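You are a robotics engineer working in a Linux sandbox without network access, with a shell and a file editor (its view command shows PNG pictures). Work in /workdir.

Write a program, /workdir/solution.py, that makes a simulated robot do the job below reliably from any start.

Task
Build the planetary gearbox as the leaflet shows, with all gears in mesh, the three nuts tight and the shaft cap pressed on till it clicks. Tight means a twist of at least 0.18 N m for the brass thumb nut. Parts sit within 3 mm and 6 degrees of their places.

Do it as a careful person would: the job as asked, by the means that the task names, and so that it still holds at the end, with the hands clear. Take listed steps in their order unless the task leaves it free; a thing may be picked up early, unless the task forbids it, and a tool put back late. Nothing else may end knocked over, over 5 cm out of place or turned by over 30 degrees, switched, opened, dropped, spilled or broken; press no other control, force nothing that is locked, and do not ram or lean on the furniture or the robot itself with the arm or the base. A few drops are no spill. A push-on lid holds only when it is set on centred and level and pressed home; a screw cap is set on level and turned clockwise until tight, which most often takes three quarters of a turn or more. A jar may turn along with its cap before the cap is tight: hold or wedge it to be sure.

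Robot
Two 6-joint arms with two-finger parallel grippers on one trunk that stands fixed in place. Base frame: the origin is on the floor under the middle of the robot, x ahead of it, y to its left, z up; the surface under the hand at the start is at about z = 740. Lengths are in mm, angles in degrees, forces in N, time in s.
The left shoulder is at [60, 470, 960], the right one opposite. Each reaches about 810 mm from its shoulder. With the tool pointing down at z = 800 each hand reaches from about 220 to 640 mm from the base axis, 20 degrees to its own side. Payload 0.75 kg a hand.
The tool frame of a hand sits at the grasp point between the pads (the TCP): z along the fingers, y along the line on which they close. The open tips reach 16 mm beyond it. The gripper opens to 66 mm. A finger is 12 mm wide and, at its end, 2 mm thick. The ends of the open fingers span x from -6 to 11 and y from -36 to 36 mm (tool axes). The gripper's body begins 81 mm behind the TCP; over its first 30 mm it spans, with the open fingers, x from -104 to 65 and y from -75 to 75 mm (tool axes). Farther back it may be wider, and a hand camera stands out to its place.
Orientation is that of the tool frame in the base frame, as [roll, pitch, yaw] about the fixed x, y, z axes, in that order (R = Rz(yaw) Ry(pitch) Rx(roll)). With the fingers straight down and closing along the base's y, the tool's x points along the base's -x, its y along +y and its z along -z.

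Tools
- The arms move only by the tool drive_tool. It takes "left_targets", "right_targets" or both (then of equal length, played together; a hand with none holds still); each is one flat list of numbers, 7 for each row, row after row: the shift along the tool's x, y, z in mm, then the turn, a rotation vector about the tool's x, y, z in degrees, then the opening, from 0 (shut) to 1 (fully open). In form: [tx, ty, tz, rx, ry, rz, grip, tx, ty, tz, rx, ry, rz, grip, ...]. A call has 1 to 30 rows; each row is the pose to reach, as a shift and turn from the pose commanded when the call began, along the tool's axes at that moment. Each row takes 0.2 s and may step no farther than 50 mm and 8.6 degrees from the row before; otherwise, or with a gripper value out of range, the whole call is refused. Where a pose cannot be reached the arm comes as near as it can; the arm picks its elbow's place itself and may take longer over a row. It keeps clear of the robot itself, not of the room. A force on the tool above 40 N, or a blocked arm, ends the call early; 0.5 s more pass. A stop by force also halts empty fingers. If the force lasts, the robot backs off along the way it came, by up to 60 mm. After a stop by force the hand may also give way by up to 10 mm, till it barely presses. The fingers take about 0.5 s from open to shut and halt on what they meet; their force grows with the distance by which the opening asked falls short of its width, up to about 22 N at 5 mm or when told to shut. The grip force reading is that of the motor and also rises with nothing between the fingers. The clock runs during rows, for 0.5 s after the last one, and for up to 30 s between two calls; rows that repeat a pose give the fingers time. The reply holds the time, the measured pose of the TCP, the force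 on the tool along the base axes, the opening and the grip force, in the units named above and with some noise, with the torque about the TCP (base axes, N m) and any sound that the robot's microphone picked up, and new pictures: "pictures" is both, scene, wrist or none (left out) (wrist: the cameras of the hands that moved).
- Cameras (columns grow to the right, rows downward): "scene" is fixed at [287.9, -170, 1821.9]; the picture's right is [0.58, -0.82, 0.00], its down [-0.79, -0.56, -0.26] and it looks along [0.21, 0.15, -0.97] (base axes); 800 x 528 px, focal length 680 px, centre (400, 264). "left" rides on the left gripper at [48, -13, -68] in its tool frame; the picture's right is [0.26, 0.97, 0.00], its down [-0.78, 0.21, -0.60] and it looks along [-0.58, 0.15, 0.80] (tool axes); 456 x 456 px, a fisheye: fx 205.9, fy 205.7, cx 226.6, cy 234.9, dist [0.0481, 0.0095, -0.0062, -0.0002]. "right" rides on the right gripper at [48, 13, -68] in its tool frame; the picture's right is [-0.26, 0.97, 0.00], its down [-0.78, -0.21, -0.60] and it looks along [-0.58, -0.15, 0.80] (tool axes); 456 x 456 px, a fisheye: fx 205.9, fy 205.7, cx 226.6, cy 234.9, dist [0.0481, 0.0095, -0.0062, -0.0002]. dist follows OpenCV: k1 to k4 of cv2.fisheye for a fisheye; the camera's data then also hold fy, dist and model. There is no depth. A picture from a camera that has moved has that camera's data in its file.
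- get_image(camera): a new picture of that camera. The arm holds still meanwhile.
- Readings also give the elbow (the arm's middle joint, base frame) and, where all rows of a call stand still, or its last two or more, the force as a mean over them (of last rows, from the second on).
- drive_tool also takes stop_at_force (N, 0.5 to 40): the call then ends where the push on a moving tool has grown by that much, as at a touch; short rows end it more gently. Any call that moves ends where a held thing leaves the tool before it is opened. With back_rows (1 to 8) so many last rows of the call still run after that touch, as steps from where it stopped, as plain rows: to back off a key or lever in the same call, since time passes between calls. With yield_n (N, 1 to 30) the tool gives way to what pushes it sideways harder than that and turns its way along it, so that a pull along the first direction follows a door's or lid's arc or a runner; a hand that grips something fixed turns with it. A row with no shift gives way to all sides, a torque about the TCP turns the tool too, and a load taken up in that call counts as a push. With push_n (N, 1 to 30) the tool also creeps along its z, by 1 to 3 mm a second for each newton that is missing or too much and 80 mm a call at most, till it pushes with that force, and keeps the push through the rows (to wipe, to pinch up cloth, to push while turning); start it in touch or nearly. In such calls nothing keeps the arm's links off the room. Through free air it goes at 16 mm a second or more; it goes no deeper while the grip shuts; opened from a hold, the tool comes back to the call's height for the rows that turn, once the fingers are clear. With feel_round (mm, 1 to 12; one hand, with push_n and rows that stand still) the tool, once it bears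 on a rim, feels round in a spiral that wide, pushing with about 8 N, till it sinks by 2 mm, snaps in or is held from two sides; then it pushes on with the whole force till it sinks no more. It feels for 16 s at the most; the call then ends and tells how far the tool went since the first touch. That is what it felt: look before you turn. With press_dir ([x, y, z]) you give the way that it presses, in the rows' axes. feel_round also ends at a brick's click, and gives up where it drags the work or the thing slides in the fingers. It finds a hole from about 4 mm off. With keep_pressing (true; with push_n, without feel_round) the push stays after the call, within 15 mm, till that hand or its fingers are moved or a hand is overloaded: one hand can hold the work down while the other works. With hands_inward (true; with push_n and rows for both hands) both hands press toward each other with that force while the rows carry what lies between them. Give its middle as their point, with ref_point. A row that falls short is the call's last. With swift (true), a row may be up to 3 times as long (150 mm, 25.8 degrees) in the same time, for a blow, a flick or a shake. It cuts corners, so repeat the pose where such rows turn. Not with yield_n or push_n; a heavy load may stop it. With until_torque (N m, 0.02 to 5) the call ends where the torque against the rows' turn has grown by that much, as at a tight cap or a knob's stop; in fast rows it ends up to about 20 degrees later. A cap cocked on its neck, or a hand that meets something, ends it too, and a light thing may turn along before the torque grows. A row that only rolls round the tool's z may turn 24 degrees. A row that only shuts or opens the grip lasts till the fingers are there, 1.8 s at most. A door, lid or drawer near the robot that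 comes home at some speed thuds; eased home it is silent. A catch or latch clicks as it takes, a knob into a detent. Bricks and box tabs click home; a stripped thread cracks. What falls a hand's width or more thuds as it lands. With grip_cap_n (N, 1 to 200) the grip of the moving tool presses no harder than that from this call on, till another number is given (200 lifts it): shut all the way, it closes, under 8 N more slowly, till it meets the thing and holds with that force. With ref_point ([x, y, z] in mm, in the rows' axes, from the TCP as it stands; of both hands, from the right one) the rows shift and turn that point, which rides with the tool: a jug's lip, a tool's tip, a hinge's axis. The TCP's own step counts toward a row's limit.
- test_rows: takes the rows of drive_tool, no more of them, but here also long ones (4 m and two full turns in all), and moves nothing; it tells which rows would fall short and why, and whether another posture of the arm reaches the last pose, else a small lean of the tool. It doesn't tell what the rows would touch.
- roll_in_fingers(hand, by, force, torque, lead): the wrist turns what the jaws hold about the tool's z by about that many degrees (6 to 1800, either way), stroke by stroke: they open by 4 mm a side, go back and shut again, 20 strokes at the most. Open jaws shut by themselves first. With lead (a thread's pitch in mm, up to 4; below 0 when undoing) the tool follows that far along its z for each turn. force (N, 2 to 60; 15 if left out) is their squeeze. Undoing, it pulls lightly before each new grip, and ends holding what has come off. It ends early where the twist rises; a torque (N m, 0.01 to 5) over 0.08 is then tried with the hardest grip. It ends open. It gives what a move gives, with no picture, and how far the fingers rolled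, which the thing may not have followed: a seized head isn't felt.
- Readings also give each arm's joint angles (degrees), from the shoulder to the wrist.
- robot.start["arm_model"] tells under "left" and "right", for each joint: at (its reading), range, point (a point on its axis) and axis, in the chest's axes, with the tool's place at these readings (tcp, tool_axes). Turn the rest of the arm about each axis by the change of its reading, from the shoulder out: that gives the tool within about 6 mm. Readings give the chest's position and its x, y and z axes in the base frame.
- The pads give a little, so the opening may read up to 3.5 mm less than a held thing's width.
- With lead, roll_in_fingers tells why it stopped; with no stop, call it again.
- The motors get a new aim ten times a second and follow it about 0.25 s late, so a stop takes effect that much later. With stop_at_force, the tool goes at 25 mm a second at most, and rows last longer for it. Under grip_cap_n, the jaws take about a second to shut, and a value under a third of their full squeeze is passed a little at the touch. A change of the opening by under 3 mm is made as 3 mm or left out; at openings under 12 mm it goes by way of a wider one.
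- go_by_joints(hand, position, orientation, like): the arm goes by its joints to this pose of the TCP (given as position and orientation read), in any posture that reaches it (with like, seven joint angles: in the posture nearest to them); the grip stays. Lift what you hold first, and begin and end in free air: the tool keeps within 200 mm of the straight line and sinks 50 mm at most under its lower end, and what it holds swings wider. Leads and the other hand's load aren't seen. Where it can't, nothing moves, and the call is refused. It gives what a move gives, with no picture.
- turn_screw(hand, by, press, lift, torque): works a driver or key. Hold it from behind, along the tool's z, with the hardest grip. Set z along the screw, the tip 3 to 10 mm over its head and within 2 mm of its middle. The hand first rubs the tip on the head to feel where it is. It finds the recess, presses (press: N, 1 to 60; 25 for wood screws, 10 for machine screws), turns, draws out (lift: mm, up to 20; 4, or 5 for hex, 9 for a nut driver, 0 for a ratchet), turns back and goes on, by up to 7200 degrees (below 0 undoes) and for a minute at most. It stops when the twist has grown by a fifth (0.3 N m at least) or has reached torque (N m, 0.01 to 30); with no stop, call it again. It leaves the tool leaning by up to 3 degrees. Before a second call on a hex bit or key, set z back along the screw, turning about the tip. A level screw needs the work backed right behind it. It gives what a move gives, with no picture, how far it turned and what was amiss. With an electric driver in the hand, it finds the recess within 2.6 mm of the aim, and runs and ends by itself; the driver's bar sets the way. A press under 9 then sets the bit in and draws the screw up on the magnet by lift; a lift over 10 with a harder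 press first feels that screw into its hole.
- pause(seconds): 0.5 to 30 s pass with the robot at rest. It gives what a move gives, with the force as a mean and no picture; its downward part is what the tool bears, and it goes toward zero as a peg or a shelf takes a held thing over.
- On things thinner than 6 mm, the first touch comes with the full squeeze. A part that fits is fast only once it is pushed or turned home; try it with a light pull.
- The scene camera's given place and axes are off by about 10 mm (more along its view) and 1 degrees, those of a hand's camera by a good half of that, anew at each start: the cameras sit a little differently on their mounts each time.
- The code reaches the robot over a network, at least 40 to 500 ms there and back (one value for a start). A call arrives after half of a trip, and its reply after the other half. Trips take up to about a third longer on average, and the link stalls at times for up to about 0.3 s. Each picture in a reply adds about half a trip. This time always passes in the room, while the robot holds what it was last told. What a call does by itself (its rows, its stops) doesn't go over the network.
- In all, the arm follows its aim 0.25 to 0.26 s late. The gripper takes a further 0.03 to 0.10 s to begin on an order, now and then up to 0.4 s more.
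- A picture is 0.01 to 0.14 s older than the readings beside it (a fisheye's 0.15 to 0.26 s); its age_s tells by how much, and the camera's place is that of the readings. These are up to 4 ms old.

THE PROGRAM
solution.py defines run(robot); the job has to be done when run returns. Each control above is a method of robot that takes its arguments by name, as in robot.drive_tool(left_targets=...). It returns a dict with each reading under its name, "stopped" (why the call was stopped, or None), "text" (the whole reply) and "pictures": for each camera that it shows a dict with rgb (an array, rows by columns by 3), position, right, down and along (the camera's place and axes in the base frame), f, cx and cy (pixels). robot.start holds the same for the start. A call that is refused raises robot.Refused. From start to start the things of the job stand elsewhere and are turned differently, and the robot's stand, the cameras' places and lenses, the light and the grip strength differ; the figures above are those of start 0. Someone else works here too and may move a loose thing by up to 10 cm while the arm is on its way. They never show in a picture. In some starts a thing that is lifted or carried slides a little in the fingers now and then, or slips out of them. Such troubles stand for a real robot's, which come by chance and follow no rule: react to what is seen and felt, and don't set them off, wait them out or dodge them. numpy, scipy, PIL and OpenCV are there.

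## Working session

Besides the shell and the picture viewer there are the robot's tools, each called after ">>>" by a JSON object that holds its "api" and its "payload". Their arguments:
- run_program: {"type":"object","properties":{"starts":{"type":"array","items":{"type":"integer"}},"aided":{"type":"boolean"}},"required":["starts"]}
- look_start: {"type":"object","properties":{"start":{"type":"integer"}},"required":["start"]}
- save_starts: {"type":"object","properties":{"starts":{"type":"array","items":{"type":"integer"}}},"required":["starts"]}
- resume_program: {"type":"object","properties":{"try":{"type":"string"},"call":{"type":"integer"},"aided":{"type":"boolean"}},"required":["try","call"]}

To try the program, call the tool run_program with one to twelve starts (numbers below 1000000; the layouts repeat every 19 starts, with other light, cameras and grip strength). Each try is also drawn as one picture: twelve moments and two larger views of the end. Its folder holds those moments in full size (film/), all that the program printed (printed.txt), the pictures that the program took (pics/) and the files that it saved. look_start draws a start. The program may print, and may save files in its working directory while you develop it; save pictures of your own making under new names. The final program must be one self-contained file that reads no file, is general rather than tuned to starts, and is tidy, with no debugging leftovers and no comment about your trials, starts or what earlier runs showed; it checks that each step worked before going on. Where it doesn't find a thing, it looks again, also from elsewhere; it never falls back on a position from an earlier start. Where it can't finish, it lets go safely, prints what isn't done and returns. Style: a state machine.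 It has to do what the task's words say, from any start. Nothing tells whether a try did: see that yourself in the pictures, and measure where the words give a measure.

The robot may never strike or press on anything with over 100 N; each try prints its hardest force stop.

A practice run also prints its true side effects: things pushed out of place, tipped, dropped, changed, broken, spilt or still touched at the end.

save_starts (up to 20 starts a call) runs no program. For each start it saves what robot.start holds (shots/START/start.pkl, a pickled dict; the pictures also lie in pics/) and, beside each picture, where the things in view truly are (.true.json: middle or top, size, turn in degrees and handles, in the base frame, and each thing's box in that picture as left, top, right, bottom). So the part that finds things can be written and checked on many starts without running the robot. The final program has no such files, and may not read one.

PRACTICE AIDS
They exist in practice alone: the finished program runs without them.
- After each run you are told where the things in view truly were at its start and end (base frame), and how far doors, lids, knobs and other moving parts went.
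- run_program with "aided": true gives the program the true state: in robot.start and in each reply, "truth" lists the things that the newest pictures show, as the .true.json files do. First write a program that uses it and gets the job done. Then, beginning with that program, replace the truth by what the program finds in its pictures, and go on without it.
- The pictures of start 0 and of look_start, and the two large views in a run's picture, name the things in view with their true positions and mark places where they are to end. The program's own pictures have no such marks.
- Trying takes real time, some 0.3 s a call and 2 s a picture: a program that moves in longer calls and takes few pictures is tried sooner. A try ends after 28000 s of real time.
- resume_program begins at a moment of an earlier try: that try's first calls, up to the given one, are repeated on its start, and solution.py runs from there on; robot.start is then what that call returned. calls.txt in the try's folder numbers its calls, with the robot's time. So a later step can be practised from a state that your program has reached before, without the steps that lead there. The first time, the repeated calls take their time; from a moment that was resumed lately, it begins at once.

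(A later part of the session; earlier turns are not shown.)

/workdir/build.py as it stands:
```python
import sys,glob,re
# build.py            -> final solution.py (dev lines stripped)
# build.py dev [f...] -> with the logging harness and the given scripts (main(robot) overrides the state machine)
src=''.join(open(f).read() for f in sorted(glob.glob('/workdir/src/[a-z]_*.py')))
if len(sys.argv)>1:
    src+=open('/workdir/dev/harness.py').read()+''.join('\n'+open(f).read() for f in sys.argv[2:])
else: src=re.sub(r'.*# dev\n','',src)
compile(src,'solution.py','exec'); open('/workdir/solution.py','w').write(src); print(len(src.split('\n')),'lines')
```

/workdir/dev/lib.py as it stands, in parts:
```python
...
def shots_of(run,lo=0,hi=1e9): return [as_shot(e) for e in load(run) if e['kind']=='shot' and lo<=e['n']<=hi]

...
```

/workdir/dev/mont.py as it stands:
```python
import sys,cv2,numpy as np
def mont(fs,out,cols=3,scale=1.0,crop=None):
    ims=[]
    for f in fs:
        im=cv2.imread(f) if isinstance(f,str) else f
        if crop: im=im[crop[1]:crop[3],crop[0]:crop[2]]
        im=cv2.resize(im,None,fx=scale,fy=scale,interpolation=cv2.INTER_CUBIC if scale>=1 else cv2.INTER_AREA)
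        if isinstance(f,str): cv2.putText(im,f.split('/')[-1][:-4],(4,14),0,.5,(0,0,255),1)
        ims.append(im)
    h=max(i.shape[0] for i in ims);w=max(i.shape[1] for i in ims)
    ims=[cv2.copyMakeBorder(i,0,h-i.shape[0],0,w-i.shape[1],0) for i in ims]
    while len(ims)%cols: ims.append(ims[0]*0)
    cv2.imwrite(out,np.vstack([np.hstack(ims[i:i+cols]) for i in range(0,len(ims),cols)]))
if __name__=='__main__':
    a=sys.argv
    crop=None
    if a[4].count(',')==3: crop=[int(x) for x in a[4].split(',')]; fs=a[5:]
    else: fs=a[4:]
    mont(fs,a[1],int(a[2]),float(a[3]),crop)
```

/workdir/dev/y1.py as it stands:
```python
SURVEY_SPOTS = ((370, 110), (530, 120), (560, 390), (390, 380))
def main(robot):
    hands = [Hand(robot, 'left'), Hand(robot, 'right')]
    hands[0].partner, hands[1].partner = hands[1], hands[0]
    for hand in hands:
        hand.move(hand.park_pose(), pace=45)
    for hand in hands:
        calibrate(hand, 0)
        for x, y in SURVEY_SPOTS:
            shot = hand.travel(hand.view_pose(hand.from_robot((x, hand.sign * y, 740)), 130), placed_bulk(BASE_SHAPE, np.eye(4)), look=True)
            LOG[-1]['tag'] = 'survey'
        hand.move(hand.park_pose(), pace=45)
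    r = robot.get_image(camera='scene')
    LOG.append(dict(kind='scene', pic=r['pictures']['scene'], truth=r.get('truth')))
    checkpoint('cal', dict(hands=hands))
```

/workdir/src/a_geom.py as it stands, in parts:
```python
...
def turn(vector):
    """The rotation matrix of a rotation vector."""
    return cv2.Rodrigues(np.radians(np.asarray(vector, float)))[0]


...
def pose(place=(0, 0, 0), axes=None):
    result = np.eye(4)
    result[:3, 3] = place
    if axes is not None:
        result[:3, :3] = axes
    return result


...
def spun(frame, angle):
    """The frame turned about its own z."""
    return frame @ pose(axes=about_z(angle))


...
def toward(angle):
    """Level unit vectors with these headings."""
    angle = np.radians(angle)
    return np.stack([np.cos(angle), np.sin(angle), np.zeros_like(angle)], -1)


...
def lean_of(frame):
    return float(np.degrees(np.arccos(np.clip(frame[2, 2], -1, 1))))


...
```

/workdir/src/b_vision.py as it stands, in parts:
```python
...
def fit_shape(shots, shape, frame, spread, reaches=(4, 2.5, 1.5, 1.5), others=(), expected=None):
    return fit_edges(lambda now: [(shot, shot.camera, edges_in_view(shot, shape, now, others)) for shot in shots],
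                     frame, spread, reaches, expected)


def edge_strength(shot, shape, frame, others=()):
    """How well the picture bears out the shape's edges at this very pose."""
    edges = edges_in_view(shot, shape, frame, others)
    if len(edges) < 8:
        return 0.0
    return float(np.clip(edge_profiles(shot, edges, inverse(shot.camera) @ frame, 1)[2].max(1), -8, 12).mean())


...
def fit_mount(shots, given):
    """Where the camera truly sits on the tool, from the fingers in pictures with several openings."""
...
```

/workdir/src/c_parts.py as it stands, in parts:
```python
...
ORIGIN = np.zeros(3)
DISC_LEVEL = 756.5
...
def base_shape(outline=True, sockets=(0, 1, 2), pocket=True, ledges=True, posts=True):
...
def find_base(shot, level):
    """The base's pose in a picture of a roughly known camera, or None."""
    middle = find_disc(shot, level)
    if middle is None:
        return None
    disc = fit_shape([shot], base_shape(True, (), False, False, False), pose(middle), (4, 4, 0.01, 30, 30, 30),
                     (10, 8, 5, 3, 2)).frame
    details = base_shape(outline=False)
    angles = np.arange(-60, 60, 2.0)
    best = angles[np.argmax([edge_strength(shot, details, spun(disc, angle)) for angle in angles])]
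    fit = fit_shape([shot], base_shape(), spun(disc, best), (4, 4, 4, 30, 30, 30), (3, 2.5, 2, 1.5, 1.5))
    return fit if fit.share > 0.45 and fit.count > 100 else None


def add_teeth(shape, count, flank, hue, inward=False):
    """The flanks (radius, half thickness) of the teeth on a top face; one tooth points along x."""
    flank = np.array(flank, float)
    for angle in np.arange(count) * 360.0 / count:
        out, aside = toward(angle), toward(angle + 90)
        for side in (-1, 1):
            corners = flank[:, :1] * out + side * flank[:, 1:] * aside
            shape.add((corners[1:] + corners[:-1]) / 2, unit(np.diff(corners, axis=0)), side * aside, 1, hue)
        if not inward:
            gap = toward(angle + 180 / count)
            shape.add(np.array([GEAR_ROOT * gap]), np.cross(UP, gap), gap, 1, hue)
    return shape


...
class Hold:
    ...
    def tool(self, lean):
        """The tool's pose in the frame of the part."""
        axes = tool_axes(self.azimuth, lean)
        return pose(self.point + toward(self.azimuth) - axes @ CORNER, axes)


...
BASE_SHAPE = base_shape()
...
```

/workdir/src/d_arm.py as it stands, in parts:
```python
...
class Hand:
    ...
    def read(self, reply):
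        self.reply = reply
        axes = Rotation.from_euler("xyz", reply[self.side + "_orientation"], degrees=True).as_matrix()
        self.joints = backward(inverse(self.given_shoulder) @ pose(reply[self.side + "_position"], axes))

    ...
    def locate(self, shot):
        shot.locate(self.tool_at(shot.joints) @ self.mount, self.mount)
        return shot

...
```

View /workdir/v/a.png

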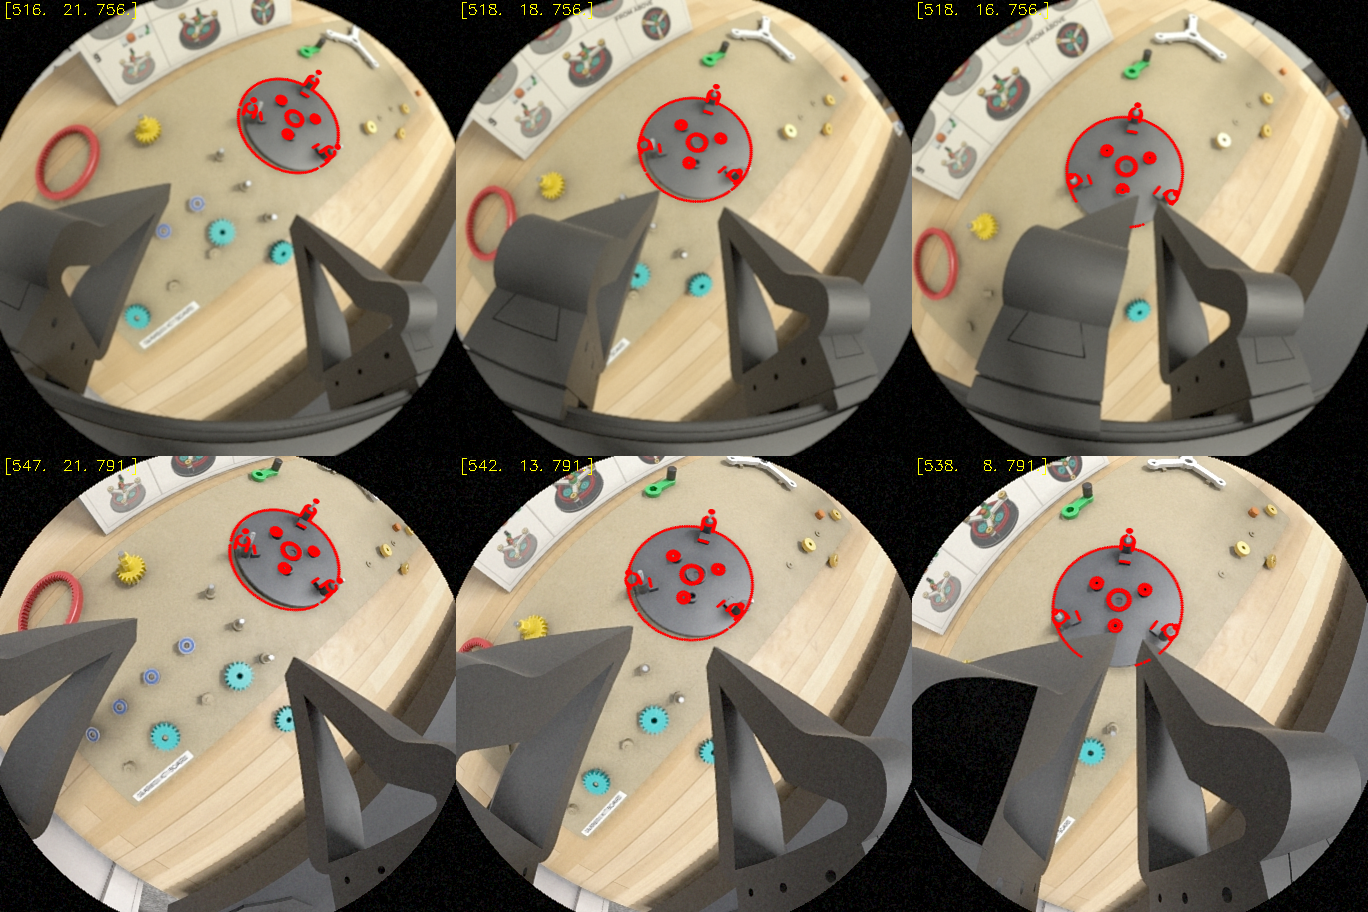

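```bash
cd /workdir; cat old/x2.py old/x3.py old/x4.py
```

```text
def main(robot):
    job = restore('/workdir/runs/042_start0/cp_capview.pkl', robot)
    part = nearest(job, CAP)
    part.frame = pose(np.array([441, -440, 755]) - O)
    sun = job.seated(SUN)[0]
    target = lambda: pose(np.r_[job.seated(CRANK)[0].place[:2], 73])
    carry = job.carry = job.fetch(part, turned_goals(target(), 0))
    hand = carry.hand
    checkpoint('cap_held', job)
    goal = job.bring(part, carry, target, 8)
    rise = job.lower(part, carry, goal, 8, 0, patience=3)
    job.see_held(hand.shot(), part, carry)
    note(truths('cap'), tell(hand, 'sun', np.zeros(3)), tell(hand, 'crank', np.zeros(3)), extra(hand))
    part.seat = 0
    shots = job.let_go(part, carry)
    part.frame = job.refit(shots, part, (2, 2, 4, 1, 1, 4), tag='result').frame
    note(truths('cap'))
    checkpoint('cap_on', job)
    axes = tool_axes(hand.bearing_to(part.place) + 15, 25)
    tool = pose(part.place + 1.5 * UP - axes @ (-3, 0, 16), axes)
    hand.opening = 4
    hand.move(raised(tool, 40)); hand.move(raised(tool, 10), pace=12)
    spot = apply(tool, CORNER)
    owed = 0
    for _ in range(12):
        miss = spot - apply(hand.tool, CORNER)
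        if owed > 3: break
        down = max(1.6, -.5 * miss[2])
        hand.glide(np.r_[.6 * miss[:2] * (miss[2] < -1.5), -down], CORNER)
        sunk = (spot - apply(hand.tool, CORNER))[2] - miss[2]
        owed = max(0, owed + down - sunk) if miss[2] + sunk > -2.5 else 0
    note('touch', miss, hand.force)
    for F in range(8, 33, 4):
        lead = lead_for(hand, CORNER, -F * UP)
        lead += np.sign(lead) * PLAY * (abs(lead) > .2)
        hand.send([hand.joints + (lead - hand.slack) / 2, hand.joints + lead], hold=1)
        note(F, apply(hand.tool, CORNER) - spot, hand.force, extra(hand))
        if 'click' in hand.reply['text'] or hand.reply['stopped']: break
    hand.send([hand.joints - hand.slack * k for k in (.75, .5, .25, 0)])
    hand.move(raised(hand.tool, 20))
    hand.opening = 66
    shots = [hand.move(shifted(hand.tool, s), look=True) for s in (10 * UP, -50 * unit(hand.tool[:3, 2] * (1, 1, 0)))]
    part.frame = job.refit(shots, part, (2, 2, 4, 1, 1, 4), tag='result').frame
    note(truths('cap'), tell(hand, 'sun', np.zeros(3)), tell(hand, 'crank', np.zeros(3)))
def planet_goal(job, k):
    sun = job.seated(SUN)[0]
    seat = over(job, DOWEL, k, 27.0)
    phi = heading(seat[:3, 3] - sun.place)
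    return pose(seat[:3, 3], about_z(2 * phi - yaw_of(sun.frame) + 190))


def ring_goal(job):
    middle = job.base[:3, 3]
    phases = []
    for p in job.seated(PLANET):
        phi = heading(p.place - middle)
        phases.append(phi + (wrap(yaw_of(p.frame) - phi, 20) + 10) / 3)
    mean = np.angle(np.exp(1j * np.radians(54 * np.array(phases))).sum(), deg=True) / 54

    return pose(apply(job.base, 26 * UP), about_z(mean))


def seat_it(job, kind, seat, target, rim, free, planned=None, n=1, **k):
    part = nearest(job, kind)
    note('=====', kind.name, seat)
    carry = job.fetch(part, turned_goals(raised(target(), planned or free), kind.period))
    job.carry = carry
    checkpoint(f'{kind.name[:4]}{seat}_held', job)
    for attempt in range(n + 3):
        goal = job.bring(part, carry, target, rim)
        rise = job.lower(part, carry, goal, rim, free, **k)
        true_of(carry.hand, kind.name, goal[:3, 3])
        if rise < free + 2 and attempt >= n - 1: break
        carry.hand.move(raised(carry.hand.tool, 8), pace=8)
    part.seat, part.frame = seat, goal
    shots = job.let_go(part, carry)
    job.see_seated(shots)
    part.frame = job.refit(shots, part, (.01, .01, 4, 1, 1, 2) if kind is DOWEL else (2, 2, 4, 1, 1, 2), tag='result').frame
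    true_of(carry.hand, kind.name, goal[:3, 3])
    checkpoint(f'{kind.name[:4]}{seat}', job)
def nut_tool(middle, azimuth, lean, up=True):
    axes = tool_axes(azimuth, lean, up)
    corner = CORNER if up else np.array([8.0, 0, 16])
    return pose(middle - 6.5 * UP + toward(azimuth) - axes @ corner, axes)


def extra(hand):
    return [l for l in hand.reply['text'].split('\n') if not l.startswith(('left', 'right', 'chest', 't:'))]


def tell(hand, name, near):
    t = min(truths(name), key=lambda t: length(np.array(t['centre']) - O - near), default=None)
    return t and '%s z%s tilt %s yaw %s' % (t['centre'][:2], t['foot_top_z'], t['tilt'], t['yaw'])


STIFFNESS = np.array([1.4, 4.3, 2.8, 0.45, 1.7, 0.15])


def lead_for(hand, point, force):
    levers = np.degrees(jacobian(hand.joints + hand.offsets, point)[3:]) / 1000
    return levers.T @ (hand.shoulder[:3, :3].T @ force) / STIFFNESS


def hold_down(job, hand, angle, force=12):
    spot = apply(job.base, 76 * toward(angle))
    axes = tool_axes(hand.bearing_to(spot) - hand.sign * 18, 28)
    tool = pose(spot - axes @ CORNER, axes)
    hand.opening = 3
    shot = hand.travel(raised(tool, 60), job.safe(), look=True)
    job.anchor(shot, (10, 7, 4, 2.5, 1.5, 1.5))
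    spot = apply(job.base, 76 * toward(angle) + 2.5 * UP)
    tool = pose(spot - axes @ CORNER, axes)
    hand.move(raised(tool, 30), raised(tool, 10), pace=12)
    owed = 0
    for _ in range(12):
        miss = spot - apply(hand.tool, CORNER)
        if owed > 3: break
        down = max(1.6, -.5 * miss[2])
        hand.glide(np.r_[.6 * miss[:2] * (miss[2] < -1.5), -down], CORNER)
        sunk = (spot - apply(hand.tool, CORNER))[2] - miss[2]
        owed = max(0, owed + down - sunk) if miss[2] + sunk > -2.5 else 0
        note('  hold', miss, sunk, owed, hand.force[2])
    lead = lead_for(hand, CORNER, -force * UP)
    lead += np.sign(lead) * PLAY * (abs(lead) > .2)
    note('lead', lead, 'slack', hand.slack)
    hand.send([hand.joints + lead * k / 3 - hand.slack * (1 - k / 3) for k in (1, 2, 3)], hold=2)
    note('pressed', spot - apply(hand.tool, CORNER), hand.force)


def sweep(hand, tools, first, last, **k):
    joints = hand.joints_for(np.array(tools))
    lead = np.tanh(np.diff(joints, axis=0) / .3) * PLAY * .7
    aims = list(joints[1:] + lead)
    start = inverse(forward(hand.joints - hand.slack))
    rows = []
    for aim, opening in [(hand.joints - hand.slack, first)] + [(a, last) for a in aims + aims[-1:] * k.pop('hold', 0)]:
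        step = start @ forward(aim)
        rows += [*step[:3, 3], *turn_of(step), opening / FULL_GAP]
    hand.opening = last
    hand.read(hand.robot.drive_tool(**{hand.side + '_targets': [float(v) for v in rows]}, **k))
    hand.slack = np.zeros(6) if hand.reply['stopped'] else wrap(hand.joints - aims[-1])
```

```bash
cd /workdir; python3 - <<'E'
s=open('src/c_parts.py').read()
a=s.index("    disc = fit_shape([shot], base_shape(True, (), False, False, False), pose(middle)")
b=s.index("def add_teeth")
s=s[:a]+'''    outline, details, angles, fits = base_shape(True, (), False, False, False), base_shape(False), np.arange(-60, 60, 3.0), []
    for tilt in (ORIGIN, *4.5 * toward(np.arange(0.0, 360.0, 60.0))):
        disc = fit_shape([shot], outline, pose(middle, turn(tilt)), (0.3, 0.3, 0.01, 30, 30, 30), (10, 8, 5, 3, 2)).frame
        best = angles[np.argmax([edge_strength(shot, details, spun(disc, angle)) for angle in angles])]
        fits.append(fit_shape([shot], BASE_SHAPE, spun(disc, best), (4, 4, 4, 30, 30, 30), (4, 3, 2.5, 2, 1.5, 1.5)))
        if fits[-1].share > 0.72:
            break
    fit = max(fits, key=lambda fit: fit.count)
    return fit if fit.share > 0.45 and fit.count > 100 else None


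'''+s[b:]
open('src/c_parts.py','w').write(s)
E
cd dev; cat > t.py <<'E'
from lib import *
for st in (15,17,1,5,6,7,12,14):
    out=[]
    S=shots_of(f'44:{st}')
    for side in ('left','right'):
        ss=[s for s in S if s.side==side][:3]
        if not ss: continue
        f=fit_mount(ss,ss[0].mount)
        for s in ss:
            s.locate(s.tool@f.frame,f.frame)
            t=time.time(); b=find_base(s,DISC_LEVEL)
            out.append('None' if b is None else '%.2f/%d/%.1f/%.1fs'%(b.share,b.count,lean_of(b.frame),time.time()-t))
    print(st,*out)
E
python3 t.py
```

```text
15 0.70/365/1.8/0.8s 0.69/361/1.8/0.8s 0.68/320/2.1/0.8s
17 0.81/422/2.7/0.3s 0.83/435/2.4/0.3s None
1 0.68/359/2.9/0.9s 0.64/333/3.3/0.8s 0.67/324/2.9/0.8s 0.77/403/1.4/0.3s 0.79/418/1.3/0.3s 0.79/414/1.2/0.3s
5 0.66/346/3.1/0.9s 0.78/285/3.3/0.3s None 0.76/397/3.7/0.3s 0.75/392/3.6/0.3s 0.74/388/3.5/0.3s
6 0.77/402/2.3/0.3s 0.77/406/2.2/0.3s 0.79/417/2.5/0.3s 0.73/385/5.0/0.3s 0.77/402/4.9/0.3s 0.73/363/5.0/0.3s
7 0.80/418/1.1/0.3s 0.81/333/0.8/0.3s None 0.72/373/1.0/0.9s 0.74/385/1.3/0.3s 0.72/376/1.4/0.7s
12 0.79/413/1.6/0.3s 0.80/419/2.0/0.3s None 0.78/406/0.5/0.6s 0.75/390/0.5/0.4s 0.80/379/0.7/0.3s
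14 0.82/427/1.3/0.3s None None 0.69/360/2.0/0.9s 0.71/370/2.0/0.9s 0.70/363/1.8/1.0s
```

```bash
cd /workdir; python3 build.py dev dev/y1.py
```

```text
1240 lines
```

>>> {"api": "run_program", "payload": {"starts": [19,21,22,23,27,28,29,30,32,15,17,37], "aided": true}}

```text
start 19: the program ran to its end; ended at 66 s after 39 calls; force stops 0; side effects: none; picture: runs/045_start19/film.png
truly, at the start (base frame, mm): steel dowel middle [430.0, 150.0, 763.0], turned -90.0 degrees; planet gear middle [440.0, 395.0, 759.0], turned -90.0 degrees; steel dowel middle [488.0, 150.0, 763.0], turned -90.0 degrees; planet gear middle [445.0, 207.0, 755.0], turned -16.0 degrees; steel dowel middle [546.0, 150.0, 763.0], turned -90.0 degrees; planet gear middle [376.0, 145.0, 753.0], turned 53.0 degrees; blue bearing middle [510.0, 400.0, 757.0], turned -90.0 degrees; blue bearing middle [510.0, 340.0, 757.0], turned -90.0 degrees; blue bearing middle [510.0, 280.0, 757.0], turned -90.0 degrees; blue bearing middle [510.0, 220.0, 757.0], turned -90.0 degrees; sun gear middle [640.0, 210.0, 780.0], turned -90.0 degrees; ring gear middle [645.0, 360.0, 760.0], turned 148.0 degrees; three-armed cover middle [601.0, -320.0, 761.0], turned -90.0 degrees; hand crank middle [686.0, -87.0, 765.0], turned 92.0 degrees; brass thumb nut middle [435.0, -140.0, 758.0], turned -90.0 degrees; brass thumb nut middle [435.0, -205.0, 758.0], turned -90.0 degrees
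truly, at the end (base frame, mm): steel dowel middle [430.0, 150.0, 763.0], turned -90.0 degrees; planet gear middle [440.0, 395.0, 759.0], turned -90.0 degrees; steel dowel middle [488.0, 150.0, 763.0], turned -90.0 degrees; planet gear middle [445.0, 207.0, 755.0], turned -16.0 degrees; steel dowel middle [546.0, 150.0, 763.0], turned -90.0 degrees; planet gear middle [376.0, 145.0, 753.0], turned 53.0 degrees; blue bearing middle [510.0, 400.0, 757.0], turned -90.0 degrees; blue bearing middle [510.0, 340.0, 757.0], turned -90.0 degrees; blue bearing middle [510.0, 280.0, 757.0], turned -90.0 degrees; blue bearing middle [510.0, 220.0, 757.0], turned -90.0 degrees; sun gear middle [640.0, 210.0, 780.0], turned -90.0 degrees; ring gear middle [645.0, 360.0, 760.0], turned 148.0 degrees; three-armed cover middle [601.0, -320.0, 761.0], turned -90.0 degrees; hand crank middle [686.0, -87.0, 765.0], turned 92.0 degrees; brass thumb nut middle [435.0, -140.0, 758.0], turned -90.0 degrees; brass thumb nut middle [435.0, -205.0, 758.0], turned -90.0 degrees
calls 39 real 58 cpu 5

start 21: the program ran to its end; ended at 73 s after 40 calls; force stops 0; side effects: none; picture: runs/045_start21/film.png
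truly, at the start (base frame, mm): steel dowel middle [430.0, 150.0, 763.0], turned -90.0 degrees; planet gear middle [440.0, 395.0, 759.0], turned -90.0 degrees; steel dowel middle [488.0, 150.0, 763.0], turned -90.0 degrees; planet gear middle [440.0, 320.0, 759.0], turned -90.0 degrees; steel dowel middle [546.0, 150.0, 763.0], turned -90.0 degrees; planet gear middle [333.0, 127.0, 747.0], turned -137.0 degrees; blue bearing middle [510.0, 400.0, 757.0], turned -90.0 degrees; blue bearing middle [510.0, 340.0, 757.0], turned -90.0 degrees; blue bearing middle [510.0, 280.0, 757.0], turned -90.0 degrees; blue bearing middle [510.0, 220.0, 757.0], turned -90.0 degrees; sun gear middle [640.0, 210.0, 780.0], turned -90.0 degrees; ring gear middle [712.0, 366.0, 755.0], turned 27.0 degrees; three-armed cover middle [601.0, -320.0, 761.0], turned -90.0 degrees; hand crank middle [681.0, -61.0, 765.0], turned -88.0 degrees; brass thumb nut middle [435.0, -140.0, 758.0], turned -90.0 degrees; brass thumb nut middle [435.0, -205.0, 758.0], turned -90.0 degrees
truly, at the end (base frame, mm): steel dowel middle [430.0, 150.0, 763.0], turned -90.0 degrees; planet gear middle [440.0, 395.0, 759.0], turned -90.0 degrees; steel dowel middle [488.0, 150.0, 763.0], turned -90.0 degrees; planet gear middle [440.0, 320.0, 759.0], turned -90.0 degrees; steel dowel middle [546.0, 150.0, 763.0], turned -90.0 degrees; planet gear middle [333.0, 127.0, 747.0], turned -137.0 degrees; blue bearing middle [510.0, 400.0, 757.0], turned -90.0 degrees; blue bearing middle [510.0, 340.0, 757.0], turned -90.0 degrees; blue bearing middle [510.0, 280.0, 757.0], turned -90.0 degrees; blue bearing middle [510.0, 220.0, 757.0], turned -90.0 degrees; sun gear middle [640.0, 210.0, 780.0], turned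 -90.0 degrees; ring gear middle [712.0, 366.0, 755.0], turned 27.0 degrees; three-armed cover middle [601.0, -320.0, 761.0], turned -90.0 degrees; hand crank middle [681.0, -61.0, 765.0], turned -88.0 degrees; brass thumb nut middle [435.0, -140.0, 758.0], turned -90.0 degrees; brass thumb nut middle [435.0, -205.0, 758.0], turned -90.0 degrees
calls 40 real 63 cpu 6

start 22: the program ran to its end; ended at 70 s after 39 calls; force stops 0; side effects: none; picture: runs/045_start22/film.png
truly, at the start (base frame, mm): steel dowel middle [430.0, 150.0, 763.0], turned -90.0 degrees; planet gear middle [440.0, 395.0, 759.0], turned -90.0 degrees; steel dowel middle [488.0, 150.0, 763.0], turned -90.0 degrees; planet gear middle [335.0, 147.0, 747.0], turned -75.0 degrees; steel dowel middle [546.0, 150.0, 763.0], turned -90.0 degrees; planet gear middle [456.0, 281.0, 755.0], turned -14.0 degrees; blue bearing middle [510.0, 400.0, 757.0], turned -90.0 degrees; blue bearing middle [510.0, 340.0, 757.0], turned -90.0 degrees; blue bearing middle [510.0, 280.0, 757.0], turned -90.0 degrees; blue bearing middle [510.0, 220.0, 757.0], turned -90.0 degrees; sun gear middle [640.0, 210.0, 780.0], turned -90.0 degrees; ring gear middle [657.0, 432.0, 755.0], turned 92.0 degrees; three-armed cover middle [601.0, -320.0, 761.0], turned -90.0 degrees; hand crank middle [635.0, -158.0, 765.0], turned -90.0 degrees; brass thumb nut middle [435.0, -140.0, 758.0], turned -90.0 degrees; brass thumb nut middle [435.0, -205.0, 758.0], turned -90.0 degrees
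truly, at the end (base frame, mm): steel dowel middle [430.0, 150.0, 763.0], turned -90.0 degrees; planet gear middle [440.0, 395.0, 759.0], turned -90.0 degrees; steel dowel middle [488.0, 150.0, 763.0], turned -90.0 degrees; planet gear middle [335.0, 147.0, 747.0], turned -75.0 degrees; steel dowel middle [546.0, 150.0, 763.0], turned -90.0 degrees; planet gear middle [456.0, 281.0, 755.0], turned -14.0 degrees; blue bearing middle [510.0, 400.0, 757.0], turned -90.0 degrees; blue bearing middle [510.0, 340.0, 757.0], turned -90.0 degrees; blue bearing middle [510.0, 280.0, 757.0], turned -90.0 degrees; blue bearing middle [510.0, 220.0, 757.0], turned -90.0 degrees; sun gear middle [640.0, 210.0, 780.0], turned -90.0 degrees; ring gear middle [657.0, 432.0, 755.0], turned 92.0 degrees; three-armed cover middle [601.0, -320.0, 761.0], turned -90.0 degrees; hand crank middle [635.0, -158.0, 765.0], turned -90.0 degrees; brass thumb nut middle [435.0, -140.0, 758.0], turned -90.0 degrees; brass thumb nut middle [435.0, -205.0, 758.0], turned -90.0 degrees
calls 39 real 51 cpu 4

start 23: the program ran to its end; ended at 75 s after 39 calls; force stops 0; side effects: none; picture: runs/045_start23/film.png
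truly, at the start (base frame, mm): steel dowel middle [480.0, 150.0, 763.0], turned -90.0 degrees; planet gear middle [490.0, 395.0, 759.0], turned -90.0 degrees; steel dowel middle [538.0, 150.0, 763.0], turned -90.0 degrees; planet gear middle [384.0, 209.0, 747.0], turned -25.0 degrees; steel dowel middle [596.0, 150.0, 763.0], turned -90.0 degrees; planet gear middle [504.0, 201.0, 755.0], turned -144.0 degrees; blue bearing middle [560.0, 400.0, 757.0], turned -90.0 degrees; blue bearing middle [560.0, 340.0, 757.0], turned -90.0 degrees; blue bearing middle [560.0, 280.0, 757.0], turned -90.0 degrees; blue bearing middle [560.0, 220.0, 757.0], turned -90.0 degrees; sun gear middle [690.0, 210.0, 780.0], turned -90.0 degrees; ring gear middle [701.0, 370.0, 759.0], turned 32.0 degrees; three-armed cover middle [651.0, -320.0, 761.0], turned -90.0 degrees; hand crank middle [685.0, -159.0, 765.0], turned -90.0 degrees; brass thumb nut middle [485.0, -140.0, 758.0], turned -90.0 degrees; brass thumb nut middle [485.0, -205.0, 758.0], turned -90.0 degrees
truly, at the end (base frame, mm): steel dowel middle [480.0, 150.0, 763.0], turned -90.0 degrees; planet gear middle [490.0, 395.0, 759.0], turned -90.0 degrees; steel dowel middle [538.0, 150.0, 763.0], turned -90.0 degrees; planet gear middle [384.0, 209.0, 747.0], turned -25.0 degrees; steel dowel middle [596.0, 150.0, 763.0], turned -90.0 degrees; planet gear middle [504.0, 201.0, 755.0], turned -144.0 degrees; blue bearing middle [560.0, 400.0, 757.0], turned -90.0 degrees; blue bearing middle [560.0, 340.0, 757.0], turned -90.0 degrees; blue bearing middle [560.0, 280.0, 757.0], turned -90.0 degrees; blue bearing middle [560.0, 220.0, 757.0], turned -90.0 degrees; sun gear middle [690.0, 210.0, 780.0], turned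 -90.0 degrees; ring gear middle [701.0, 370.0, 759.0], turned 32.0 degrees; three-armed cover middle [651.0, -320.0, 761.0], turned -90.0 degrees; hand crank middle [685.0, -159.0, 765.0], turned -90.0 degrees; brass thumb nut middle [485.0, -140.0, 758.0], turned -90.0 degrees; brass thumb nut middle [485.0, -205.0, 758.0], turned -90.0 degrees
calls 39 real 62 cpu 4

start 27: the program ran to its end; ended at 67 s after 39 calls; force stops 0; side effects: none; picture: runs/045_start27/film.png
truly, at the start (base frame, mm): steel dowel middle [430.0, 150.0, 763.0], turned -90.0 degrees; planet gear middle [440.0, 395.0, 759.0], turned -90.0 degrees; steel dowel middle [488.0, 150.0, 763.0], turned -90.0 degrees; planet gear middle [360.0, 152.0, 747.0], turned 81.0 degrees; steel dowel middle [546.0, 150.0, 763.0], turned -90.0 degrees; planet gear middle [440.0, 245.0, 759.0], turned -90.0 degrees; blue bearing middle [510.0, 400.0, 757.0], turned -90.0 degrees; blue bearing middle [510.0, 340.0, 757.0], turned -90.0 degrees; blue bearing middle [510.0, 280.0, 757.0], turned -90.0 degrees; blue bearing middle [510.0, 220.0, 757.0], turned -90.0 degrees; sun gear middle [640.0, 210.0, 780.0], turned -90.0 degrees; ring gear middle [697.0, 341.0, 757.0], turned -82.0 degrees; three-armed cover middle [601.0, -320.0, 761.0], turned -90.0 degrees; hand crank middle [695.0, -107.0, 765.0], turned 94.0 degrees; brass thumb nut middle [435.0, -140.0, 758.0], turned -90.0 degrees; brass thumb nut middle [435.0, -205.0, 758.0], turned -90.0 degrees
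truly, at the end (base frame, mm): steel dowel middle [430.0, 150.0, 763.0], turned -90.0 degrees; planet gear middle [440.0, 395.0, 759.0], turned -90.0 degrees; steel dowel middle [488.0, 150.0, 763.0], turned -90.0 degrees; planet gear middle [360.0, 152.0, 747.0], turned 81.0 degrees; steel dowel middle [546.0, 150.0, 763.0], turned -90.0 degrees; planet gear middle [440.0, 245.0, 759.0], turned -90.0 degrees; blue bearing middle [510.0, 400.0, 757.0], turned -90.0 degrees; blue bearing middle [510.0, 340.0, 757.0], turned -90.0 degrees; blue bearing middle [510.0, 280.0, 757.0], turned -90.0 degrees; blue bearing middle [510.0, 220.0, 757.0], turned -90.0 degrees; sun gear middle [640.0, 210.0, 780.0], turned -90.0 degrees; ring gear middle [697.0, 341.0, 757.0], turned -82.0 degrees; three-armed cover middle [601.0, -320.0, 761.0], turned -90.0 degrees; hand crank middle [695.0, -107.0, 765.0], turned 94.0 degrees; brass thumb nut middle [435.0, -140.0, 758.0], turned -90.0 degrees; brass thumb nut middle [435.0, -205.0, 758.0], turned -90.0 degrees
calls 39 real 57 cpu 5

start 28: the program ran to its end; ended at 70 s after 39 calls; force stops 0; side effects: none; picture: runs/045_start28/film.png
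truly, at the start (base frame, mm): steel dowel middle [430.0, 150.0, 763.0], turned -90.0 degrees; planet gear middle [440.0, 395.0, 759.0], turned -90.0 degrees; steel dowel middle [488.0, 150.0, 763.0], turned -90.0 degrees; planet gear middle [440.0, 320.0, 759.0], turned -90.0 degrees; steel dowel middle [546.0, 150.0, 763.0], turned -90.0 degrees; planet gear middle [345.0, 167.0, 747.0], turned 145.0 degrees; blue bearing middle [510.0, 400.0, 757.0], turned -90.0 degrees; blue bearing middle [510.0, 340.0, 757.0], turned -90.0 degrees; blue bearing middle [510.0, 280.0, 757.0], turned -90.0 degrees; blue bearing middle [510.0, 220.0, 757.0], turned -90.0 degrees; sun gear middle [640.0, 210.0, 780.0], turned -90.0 degrees; ring gear middle [624.0, 368.0, 760.0], turned 30.0 degrees; three-armed cover middle [601.0, -320.0, 761.0], turned -90.0 degrees; hand crank middle [635.0, -159.0, 765.0], turned -90.0 degrees; brass thumb nut middle [435.0, -140.0, 758.0], turned -90.0 degrees; brass thumb nut middle [435.0, -205.0, 758.0], turned -90.0 degrees
truly, at the end (base frame, mm): steel dowel middle [430.0, 150.0, 763.0], turned -90.0 degrees; planet gear middle [440.0, 395.0, 759.0], turned -90.0 degrees; steel dowel middle [488.0, 150.0, 763.0], turned -90.0 degrees; planet gear middle [440.0, 320.0, 759.0], turned -90.0 degrees; steel dowel middle [546.0, 150.0, 763.0], turned -90.0 degrees; planet gear middle [345.0, 167.0, 747.0], turned 145.0 degrees; blue bearing middle [510.0, 400.0, 757.0], turned -90.0 degrees; blue bearing middle [510.0, 340.0, 757.0], turned -90.0 degrees; blue bearing middle [510.0, 280.0, 757.0], turned -90.0 degrees; blue bearing middle [510.0, 220.0, 757.0], turned -90.0 degrees; sun gear middle [640.0, 210.0, 780.0], turned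 -90.0 degrees; ring gear middle [624.0, 368.0, 760.0], turned 30.0 degrees; three-armed cover middle [601.0, -320.0, 761.0], turned -90.0 degrees; hand crank middle [635.0, -159.0, 765.0], turned -90.0 degrees; brass thumb nut middle [435.0, -140.0, 758.0], turned -90.0 degrees; brass thumb nut middle [435.0, -205.0, 758.0], turned -90.0 degrees
calls 39 real 60 cpu 5

start 29: the program ran to its end; ended at 77 s after 39 calls; force stops 0; side effects: none; picture: runs/045_start29/film.png
truly, at the start (base frame, mm): steel dowel middle [430.0, 150.0, 763.0], turned -90.0 degrees; planet gear middle [449.0, 360.0, 755.0], turned -165.0 degrees; steel dowel middle [488.0, 150.0, 763.0], turned -90.0 degrees; planet gear middle [461.0, 292.0, 755.0], turned -21.0 degrees; steel dowel middle [546.0, 150.0, 763.0], turned -90.0 degrees; planet gear middle [346.0, 174.0, 747.0], turned -55.0 degrees; blue bearing middle [510.0, 400.0, 757.0], turned -90.0 degrees; blue bearing middle [510.0, 340.0, 757.0], turned -90.0 degrees; blue bearing middle [510.0, 280.0, 757.0], turned -90.0 degrees; blue bearing middle [510.0, 220.0, 757.0], turned -90.0 degrees; sun gear middle [640.0, 210.0, 780.0], turned -90.0 degrees; ring gear middle [686.0, 402.0, 755.0], turned -163.0 degrees; three-armed cover middle [601.0, -320.0, 761.0], turned -90.0 degrees; hand crank middle [635.0, -159.0, 765.0], turned -90.0 degrees; brass thumb nut middle [435.0, -140.0, 758.0], turned -90.0 degrees; brass thumb nut middle [435.0, -205.0, 758.0], turned -90.0 degrees
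truly, at the end (base frame, mm): steel dowel middle [430.0, 150.0, 763.0], turned -90.0 degrees; planet gear middle [449.0, 360.0, 755.0], turned -165.0 degrees; steel dowel middle [488.0, 150.0, 763.0], turned -90.0 degrees; planet gear middle [461.0, 292.0, 755.0], turned -21.0 degrees; steel dowel middle [546.0, 150.0, 763.0], turned -90.0 degrees; planet gear middle [346.0, 174.0, 747.0], turned -55.0 degrees; blue bearing middle [510.0, 400.0, 757.0], turned -90.0 degrees; blue bearing middle [510.0, 340.0, 757.0], turned -90.0 degrees; blue bearing middle [510.0, 280.0, 757.0], turned -90.0 degrees; blue bearing middle [510.0, 220.0, 757.0], turned -90.0 degrees; sun gear middle [640.0, 210.0, 780.0], turned -90.0 degrees; ring gear middle [686.0, 402.0, 755.0], turned -163.0 degrees; three-armed cover middle [601.0, -320.0, 761.0], turned -90.0 degrees; hand crank middle [635.0, -159.0, 765.0], turned -90.0 degrees; brass thumb nut middle [435.0, -140.0, 758.0], turned -90.0 degrees; brass thumb nut middle [435.0, -205.0, 758.0], turned -90.0 degrees
calls 39 real 58 cpu 5

start 30: the program ran to its end; ended at 76 s after 39 calls; force stops 0; side effects: none; picture: runs/045_start30/film.png
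truly, at the start (base frame, mm): steel dowel middle [430.0, 250.0, 763.0], turned -90.0 degrees; planet gear middle [440.0, 495.0, 759.0], turned -90.0 degrees; steel dowel middle [488.0, 250.0, 763.0], turned -90.0 degrees; planet gear middle [440.0, 420.0, 759.0], turned -90.0 degrees; steel dowel middle [670.0, 164.0, 763.0], turned -108.0 degrees; planet gear middle [351.0, 251.0, 747.0], turned 58.0 degrees; blue bearing middle [510.0, 500.0, 757.0], turned -90.0 degrees; blue bearing middle [510.0, 440.0, 757.0], turned -90.0 degrees; blue bearing middle [510.0, 380.0, 757.0], turned -90.0 degrees; blue bearing middle [510.0, 320.0, 757.0], turned -90.0 degrees; sun gear middle [640.0, 310.0, 780.0], turned -90.0 degrees; ring gear middle [695.0, 462.0, 757.0], turned -59.0 degrees; three-armed cover middle [601.0, -220.0, 761.0], turned -90.0 degrees; hand crank middle [635.0, -59.0, 765.0], turned -90.0 degrees; brass thumb nut middle [435.0, -149.0, 755.0], turned -2.0 degrees; brass thumb nut middle [435.0, -105.0, 758.0], turned -90.0 degrees
truly, at the end (base frame, mm): steel dowel middle [430.0, 250.0, 763.0], turned -90.0 degrees; planet gear middle [440.0, 495.0, 759.0], turned -90.0 degrees; steel dowel middle [488.0, 250.0, 763.0], turned -90.0 degrees; planet gear middle [440.0, 420.0, 759.0], turned -90.0 degrees; steel dowel middle [670.0, 164.0, 763.0], turned -108.0 degrees; planet gear middle [351.0, 251.0, 747.0], turned 58.0 degrees; blue bearing middle [510.0, 500.0, 757.0], turned -90.0 degrees; blue bearing middle [510.0, 440.0, 757.0], turned -90.0 degrees; blue bearing middle [510.0, 380.0, 757.0], turned -90.0 degrees; blue bearing middle [510.0, 320.0, 757.0], turned -90.0 degrees; sun gear middle [640.0, 310.0, 780.0], turned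 -90.0 degrees; ring gear middle [695.0, 462.0, 757.0], turned -59.0 degrees; three-armed cover middle [601.0, -220.0, 761.0], turned -90.0 degrees; hand crank middle [635.0, -59.0, 765.0], turned -90.0 degrees; brass thumb nut middle [435.0, -149.0, 755.0], turned -2.0 degrees; brass thumb nut middle [435.0, -105.0, 758.0], turned -90.0 degrees
calls 39 real 61 cpu 5

start 32: the program ran to its end; ended at 71 s after 39 calls; force stops 0; side effects: none; picture: runs/045_start32/film.png
truly, at the start (base frame, mm): steel dowel middle [430.0, 150.0, 763.0], turned -90.0 degrees; planet gear middle [440.0, 395.0, 759.0], turned -90.0 degrees; steel dowel middle [488.0, 150.0, 763.0], turned -90.0 degrees; planet gear middle [416.0, 194.0, 755.0], turned -178.0 degrees; steel dowel middle [546.0, 150.0, 763.0], turned -90.0 degrees; planet gear middle [333.0, 193.0, 747.0], turned 142.0 degrees; blue bearing middle [510.0, 400.0, 757.0], turned -90.0 degrees; blue bearing middle [510.0, 340.0, 757.0], turned -90.0 degrees; blue bearing middle [510.0, 280.0, 757.0], turned -90.0 degrees; blue bearing middle [510.0, 220.0, 757.0], turned -90.0 degrees; sun gear middle [640.0, 210.0, 780.0], turned -90.0 degrees; ring gear middle [657.0, 318.0, 758.0], turned 80.0 degrees; three-armed cover middle [601.0, -320.0, 761.0], turned -90.0 degrees; hand crank middle [635.0, -159.0, 765.0], turned -90.0 degrees; brass thumb nut middle [435.0, -140.0, 758.0], turned -90.0 degrees; brass thumb nut middle [435.0, -205.0, 758.0], turned -90.0 degrees
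truly, at the end (base frame, mm): steel dowel middle [430.0, 150.0, 763.0], turned -90.0 degrees; planet gear middle [440.0, 395.0, 759.0], turned -90.0 degrees; steel dowel middle [488.0, 150.0, 763.0], turned -90.0 degrees; planet gear middle [416.0, 194.0, 755.0], turned -178.0 degrees; steel dowel middle [546.0, 150.0, 763.0], turned -90.0 degrees; planet gear middle [333.0, 193.0, 747.0], turned 142.0 degrees; blue bearing middle [510.0, 400.0, 757.0], turned -90.0 degrees; blue bearing middle [510.0, 340.0, 757.0], turned -90.0 degrees; blue bearing middle [510.0, 280.0, 757.0], turned -90.0 degrees; blue bearing middle [510.0, 220.0, 757.0], turned -90.0 degrees; sun gear middle [640.0, 210.0, 780.0], turned -90.0 degrees; ring gear middle [657.0, 318.0, 758.0], turned 80.0 degrees; three-armed cover middle [601.0, -320.0, 761.0], turned -90.0 degrees; hand crank middle [635.0, -159.0, 765.0], turned -90.0 degrees; brass thumb nut middle [435.0, -140.0, 758.0], turned -90.0 degrees; brass thumb nut middle [435.0, -205.0, 758.0], turned -90.0 degrees
calls 39 real 63 cpu 6

start 15: the program ran to its end; ended at 69 s after 39 calls; force stops 0; side effects: none; picture: runs/045_start15/film.png
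truly, at the start (base frame, mm): steel dowel middle [430.0, 150.0, 763.0], turned -90.0 degrees; planet gear middle [440.0, 395.0, 759.0], turned -90.0 degrees; steel dowel middle [488.0, 150.0, 763.0], turned -90.0 degrees; planet gear middle [457.0, 218.0, 755.0], turned 172.0 degrees; steel dowel middle [546.0, 150.0, 763.0], turned -90.0 degrees; planet gear middle [376.0, 167.0, 753.0], turned -141.0 degrees; blue bearing middle [510.0, 400.0, 757.0], turned -90.0 degrees; blue bearing middle [510.0, 340.0, 757.0], turned -90.0 degrees; blue bearing middle [510.0, 280.0, 757.0], turned -90.0 degrees; blue bearing middle [510.0, 220.0, 757.0], turned -90.0 degrees; sun gear middle [640.0, 210.0, 780.0], turned -90.0 degrees; ring gear middle [703.0, 341.0, 757.0], turned 154.0 degrees; three-armed cover middle [601.0, -320.0, 761.0], turned -90.0 degrees; hand crank middle [635.0, -159.0, 765.0], turned -90.0 degrees; brass thumb nut middle [435.0, -140.0, 758.0], turned -90.0 degrees; brass thumb nut middle [376.0, -247.0, 749.0], turned -163.0 degrees
truly, at the end (base frame, mm): steel dowel middle [430.0, 150.0, 763.0], turned -90.0 degrees; planet gear middle [440.0, 395.0, 759.0], turned -90.0 degrees; steel dowel middle [488.0, 150.0, 763.0], turned -90.0 degrees; planet gear middle [457.0, 218.0, 755.0], turned 172.0 degrees; steel dowel middle [546.0, 150.0, 763.0], turned -90.0 degrees; planet gear middle [376.0, 167.0, 753.0], turned -141.0 degrees; blue bearing middle [510.0, 400.0, 757.0], turned -90.0 degrees; blue bearing middle [510.0, 340.0, 757.0], turned -90.0 degrees; blue bearing middle [510.0, 280.0, 757.0], turned -90.0 degrees; blue bearing middle [510.0, 220.0, 757.0], turned -90.0 degrees; sun gear middle [640.0, 210.0, 780.0], turned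 -90.0 degrees; ring gear middle [703.0, 341.0, 757.0], turned 154.0 degrees; three-armed cover middle [601.0, -320.0, 761.0], turned -90.0 degrees; hand crank middle [635.0, -159.0, 765.0], turned -90.0 degrees; brass thumb nut middle [435.0, -140.0, 758.0], turned -90.0 degrees; brass thumb nut middle [376.0, -247.0, 749.0], turned -163.0 degrees
calls 39 real 52 cpu 6

start 17: the program ran to its end; ended at 66 s after 39 calls; force stops 0; side effects: none; picture: runs/045_start17/film.png
truly, at the start (base frame, mm): steel dowel middle [430.0, 150.0, 763.0], turned -90.0 degrees; planet gear middle [339.0, 178.0, 747.0], turned 131.0 degrees; steel dowel middle [488.0, 150.0, 763.0], turned -90.0 degrees; planet gear middle [440.0, 320.0, 759.0], turned -90.0 degrees; steel dowel middle [546.0, 150.0, 763.0], turned -90.0 degrees; planet gear middle [436.0, 194.0, 755.0], turned -38.0 degrees; blue bearing middle [510.0, 400.0, 757.0], turned -90.0 degrees; blue bearing middle [510.0, 340.0, 757.0], turned -90.0 degrees; blue bearing middle [510.0, 280.0, 757.0], turned -90.0 degrees; blue bearing middle [510.0, 220.0, 757.0], turned -90.0 degrees; sun gear middle [640.0, 210.0, 780.0], turned -90.0 degrees; ring gear middle [698.0, 342.0, 757.0], turned -170.0 degrees; three-armed cover middle [601.0, -320.0, 761.0], turned -90.0 degrees; hand crank middle [683.0, -89.0, 765.0], turned -92.0 degrees; brass thumb nut middle [377.0, -249.0, 751.0], turned 26.0 degrees; brass thumb nut middle [435.0, -205.0, 758.0], turned -90.0 degrees
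truly, at the end (base frame, mm): steel dowel middle [430.0, 150.0, 763.0], turned -90.0 degrees; planet gear middle [339.0, 178.0, 747.0], turned 131.0 degrees; steel dowel middle [488.0, 150.0, 763.0], turned -90.0 degrees; planet gear middle [440.0, 320.0, 759.0], turned -90.0 degrees; steel dowel middle [546.0, 150.0, 763.0], turned -90.0 degrees; planet gear middle [436.0, 194.0, 755.0], turned -38.0 degrees; blue bearing middle [510.0, 400.0, 757.0], turned -90.0 degrees; blue bearing middle [510.0, 340.0, 757.0], turned -90.0 degrees; blue bearing middle [510.0, 280.0, 757.0], turned -90.0 degrees; blue bearing middle [510.0, 220.0, 757.0], turned -90.0 degrees; sun gear middle [640.0, 210.0, 780.0], turned -90.0 degrees; ring gear middle [698.0, 342.0, 757.0], turned -170.0 degrees; three-armed cover middle [601.0, -320.0, 761.0], turned -90.0 degrees; hand crank middle [683.0, -89.0, 765.0], turned -92.0 degrees; brass thumb nut middle [377.0, -249.0, 751.0], turned 26.0 degrees; brass thumb nut middle [435.0, -205.0, 758.0], turned -90.0 degrees
calls 39 real 49 cpu 5

start 37: the program ran to its end; ended at 75 s after 39 calls; force stops 0; side effects: none; picture: runs/045_start37/film.png
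truly, at the start (base frame, mm): steel dowel middle [430.0, 150.0, 763.0], turned -90.0 degrees; planet gear middle [336.0, 163.0, 747.0], turned 88.0 degrees; steel dowel middle [488.0, 150.0, 763.0], turned -90.0 degrees; planet gear middle [440.0, 320.0, 759.0], turned -90.0 degrees; steel dowel middle [546.0, 150.0, 763.0], turned -90.0 degrees; planet gear middle [440.0, 245.0, 759.0], turned -90.0 degrees; blue bearing middle [510.0, 400.0, 757.0], turned -90.0 degrees; blue bearing middle [510.0, 340.0, 757.0], turned -90.0 degrees; blue bearing middle [510.0, 280.0, 757.0], turned -90.0 degrees; blue bearing middle [510.0, 220.0, 757.0], turned -90.0 degrees; sun gear middle [640.0, 210.0, 780.0], turned -90.0 degrees; ring gear middle [701.0, 361.0, 756.0], turned -8.0 degrees; three-armed cover middle [601.0, -320.0, 761.0], turned -90.0 degrees; hand crank middle [701.0, -109.0, 765.0], turned -92.0 degrees; brass thumb nut middle [435.0, -140.0, 758.0], turned -90.0 degrees; brass thumb nut middle [435.0, -205.0, 758.0], turned -90.0 degrees
truly, at the end (base frame, mm): steel dowel middle [430.0, 150.0, 763.0], turned -90.0 degrees; planet gear middle [336.0, 163.0, 747.0], turned 88.0 degrees; steel dowel middle [488.0, 150.0, 763.0], turned -90.0 degrees; planet gear middle [440.0, 320.0, 759.0], turned -90.0 degrees; steel dowel middle [546.0, 150.0, 763.0], turned -90.0 degrees; planet gear middle [440.0, 245.0, 759.0], turned -90.0 degrees; blue bearing middle [510.0, 400.0, 757.0], turned -90.0 degrees; blue bearing middle [510.0, 340.0, 757.0], turned -90.0 degrees; blue bearing middle [510.0, 280.0, 757.0], turned -90.0 degrees; blue bearing middle [510.0, 220.0, 757.0], turned -90.0 degrees; sun gear middle [640.0, 210.0, 780.0], turned -90.0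 degrees; ring gear middle [701.0, 361.0, 756.0], turned -8.0 degrees; three-armed cover middle [601.0, -320.0, 761.0], turned -90.0 degrees; hand crank middle [701.0, -109.0, 765.0], turned -92.0 degrees; brass thumb nut middle [435.0, -140.0, 758.0], turned -90.0 degrees; brass thumb nut middle [435.0, -205.0, 758.0], turned -90.0 degrees
calls 39 real 52 cpu 4
```

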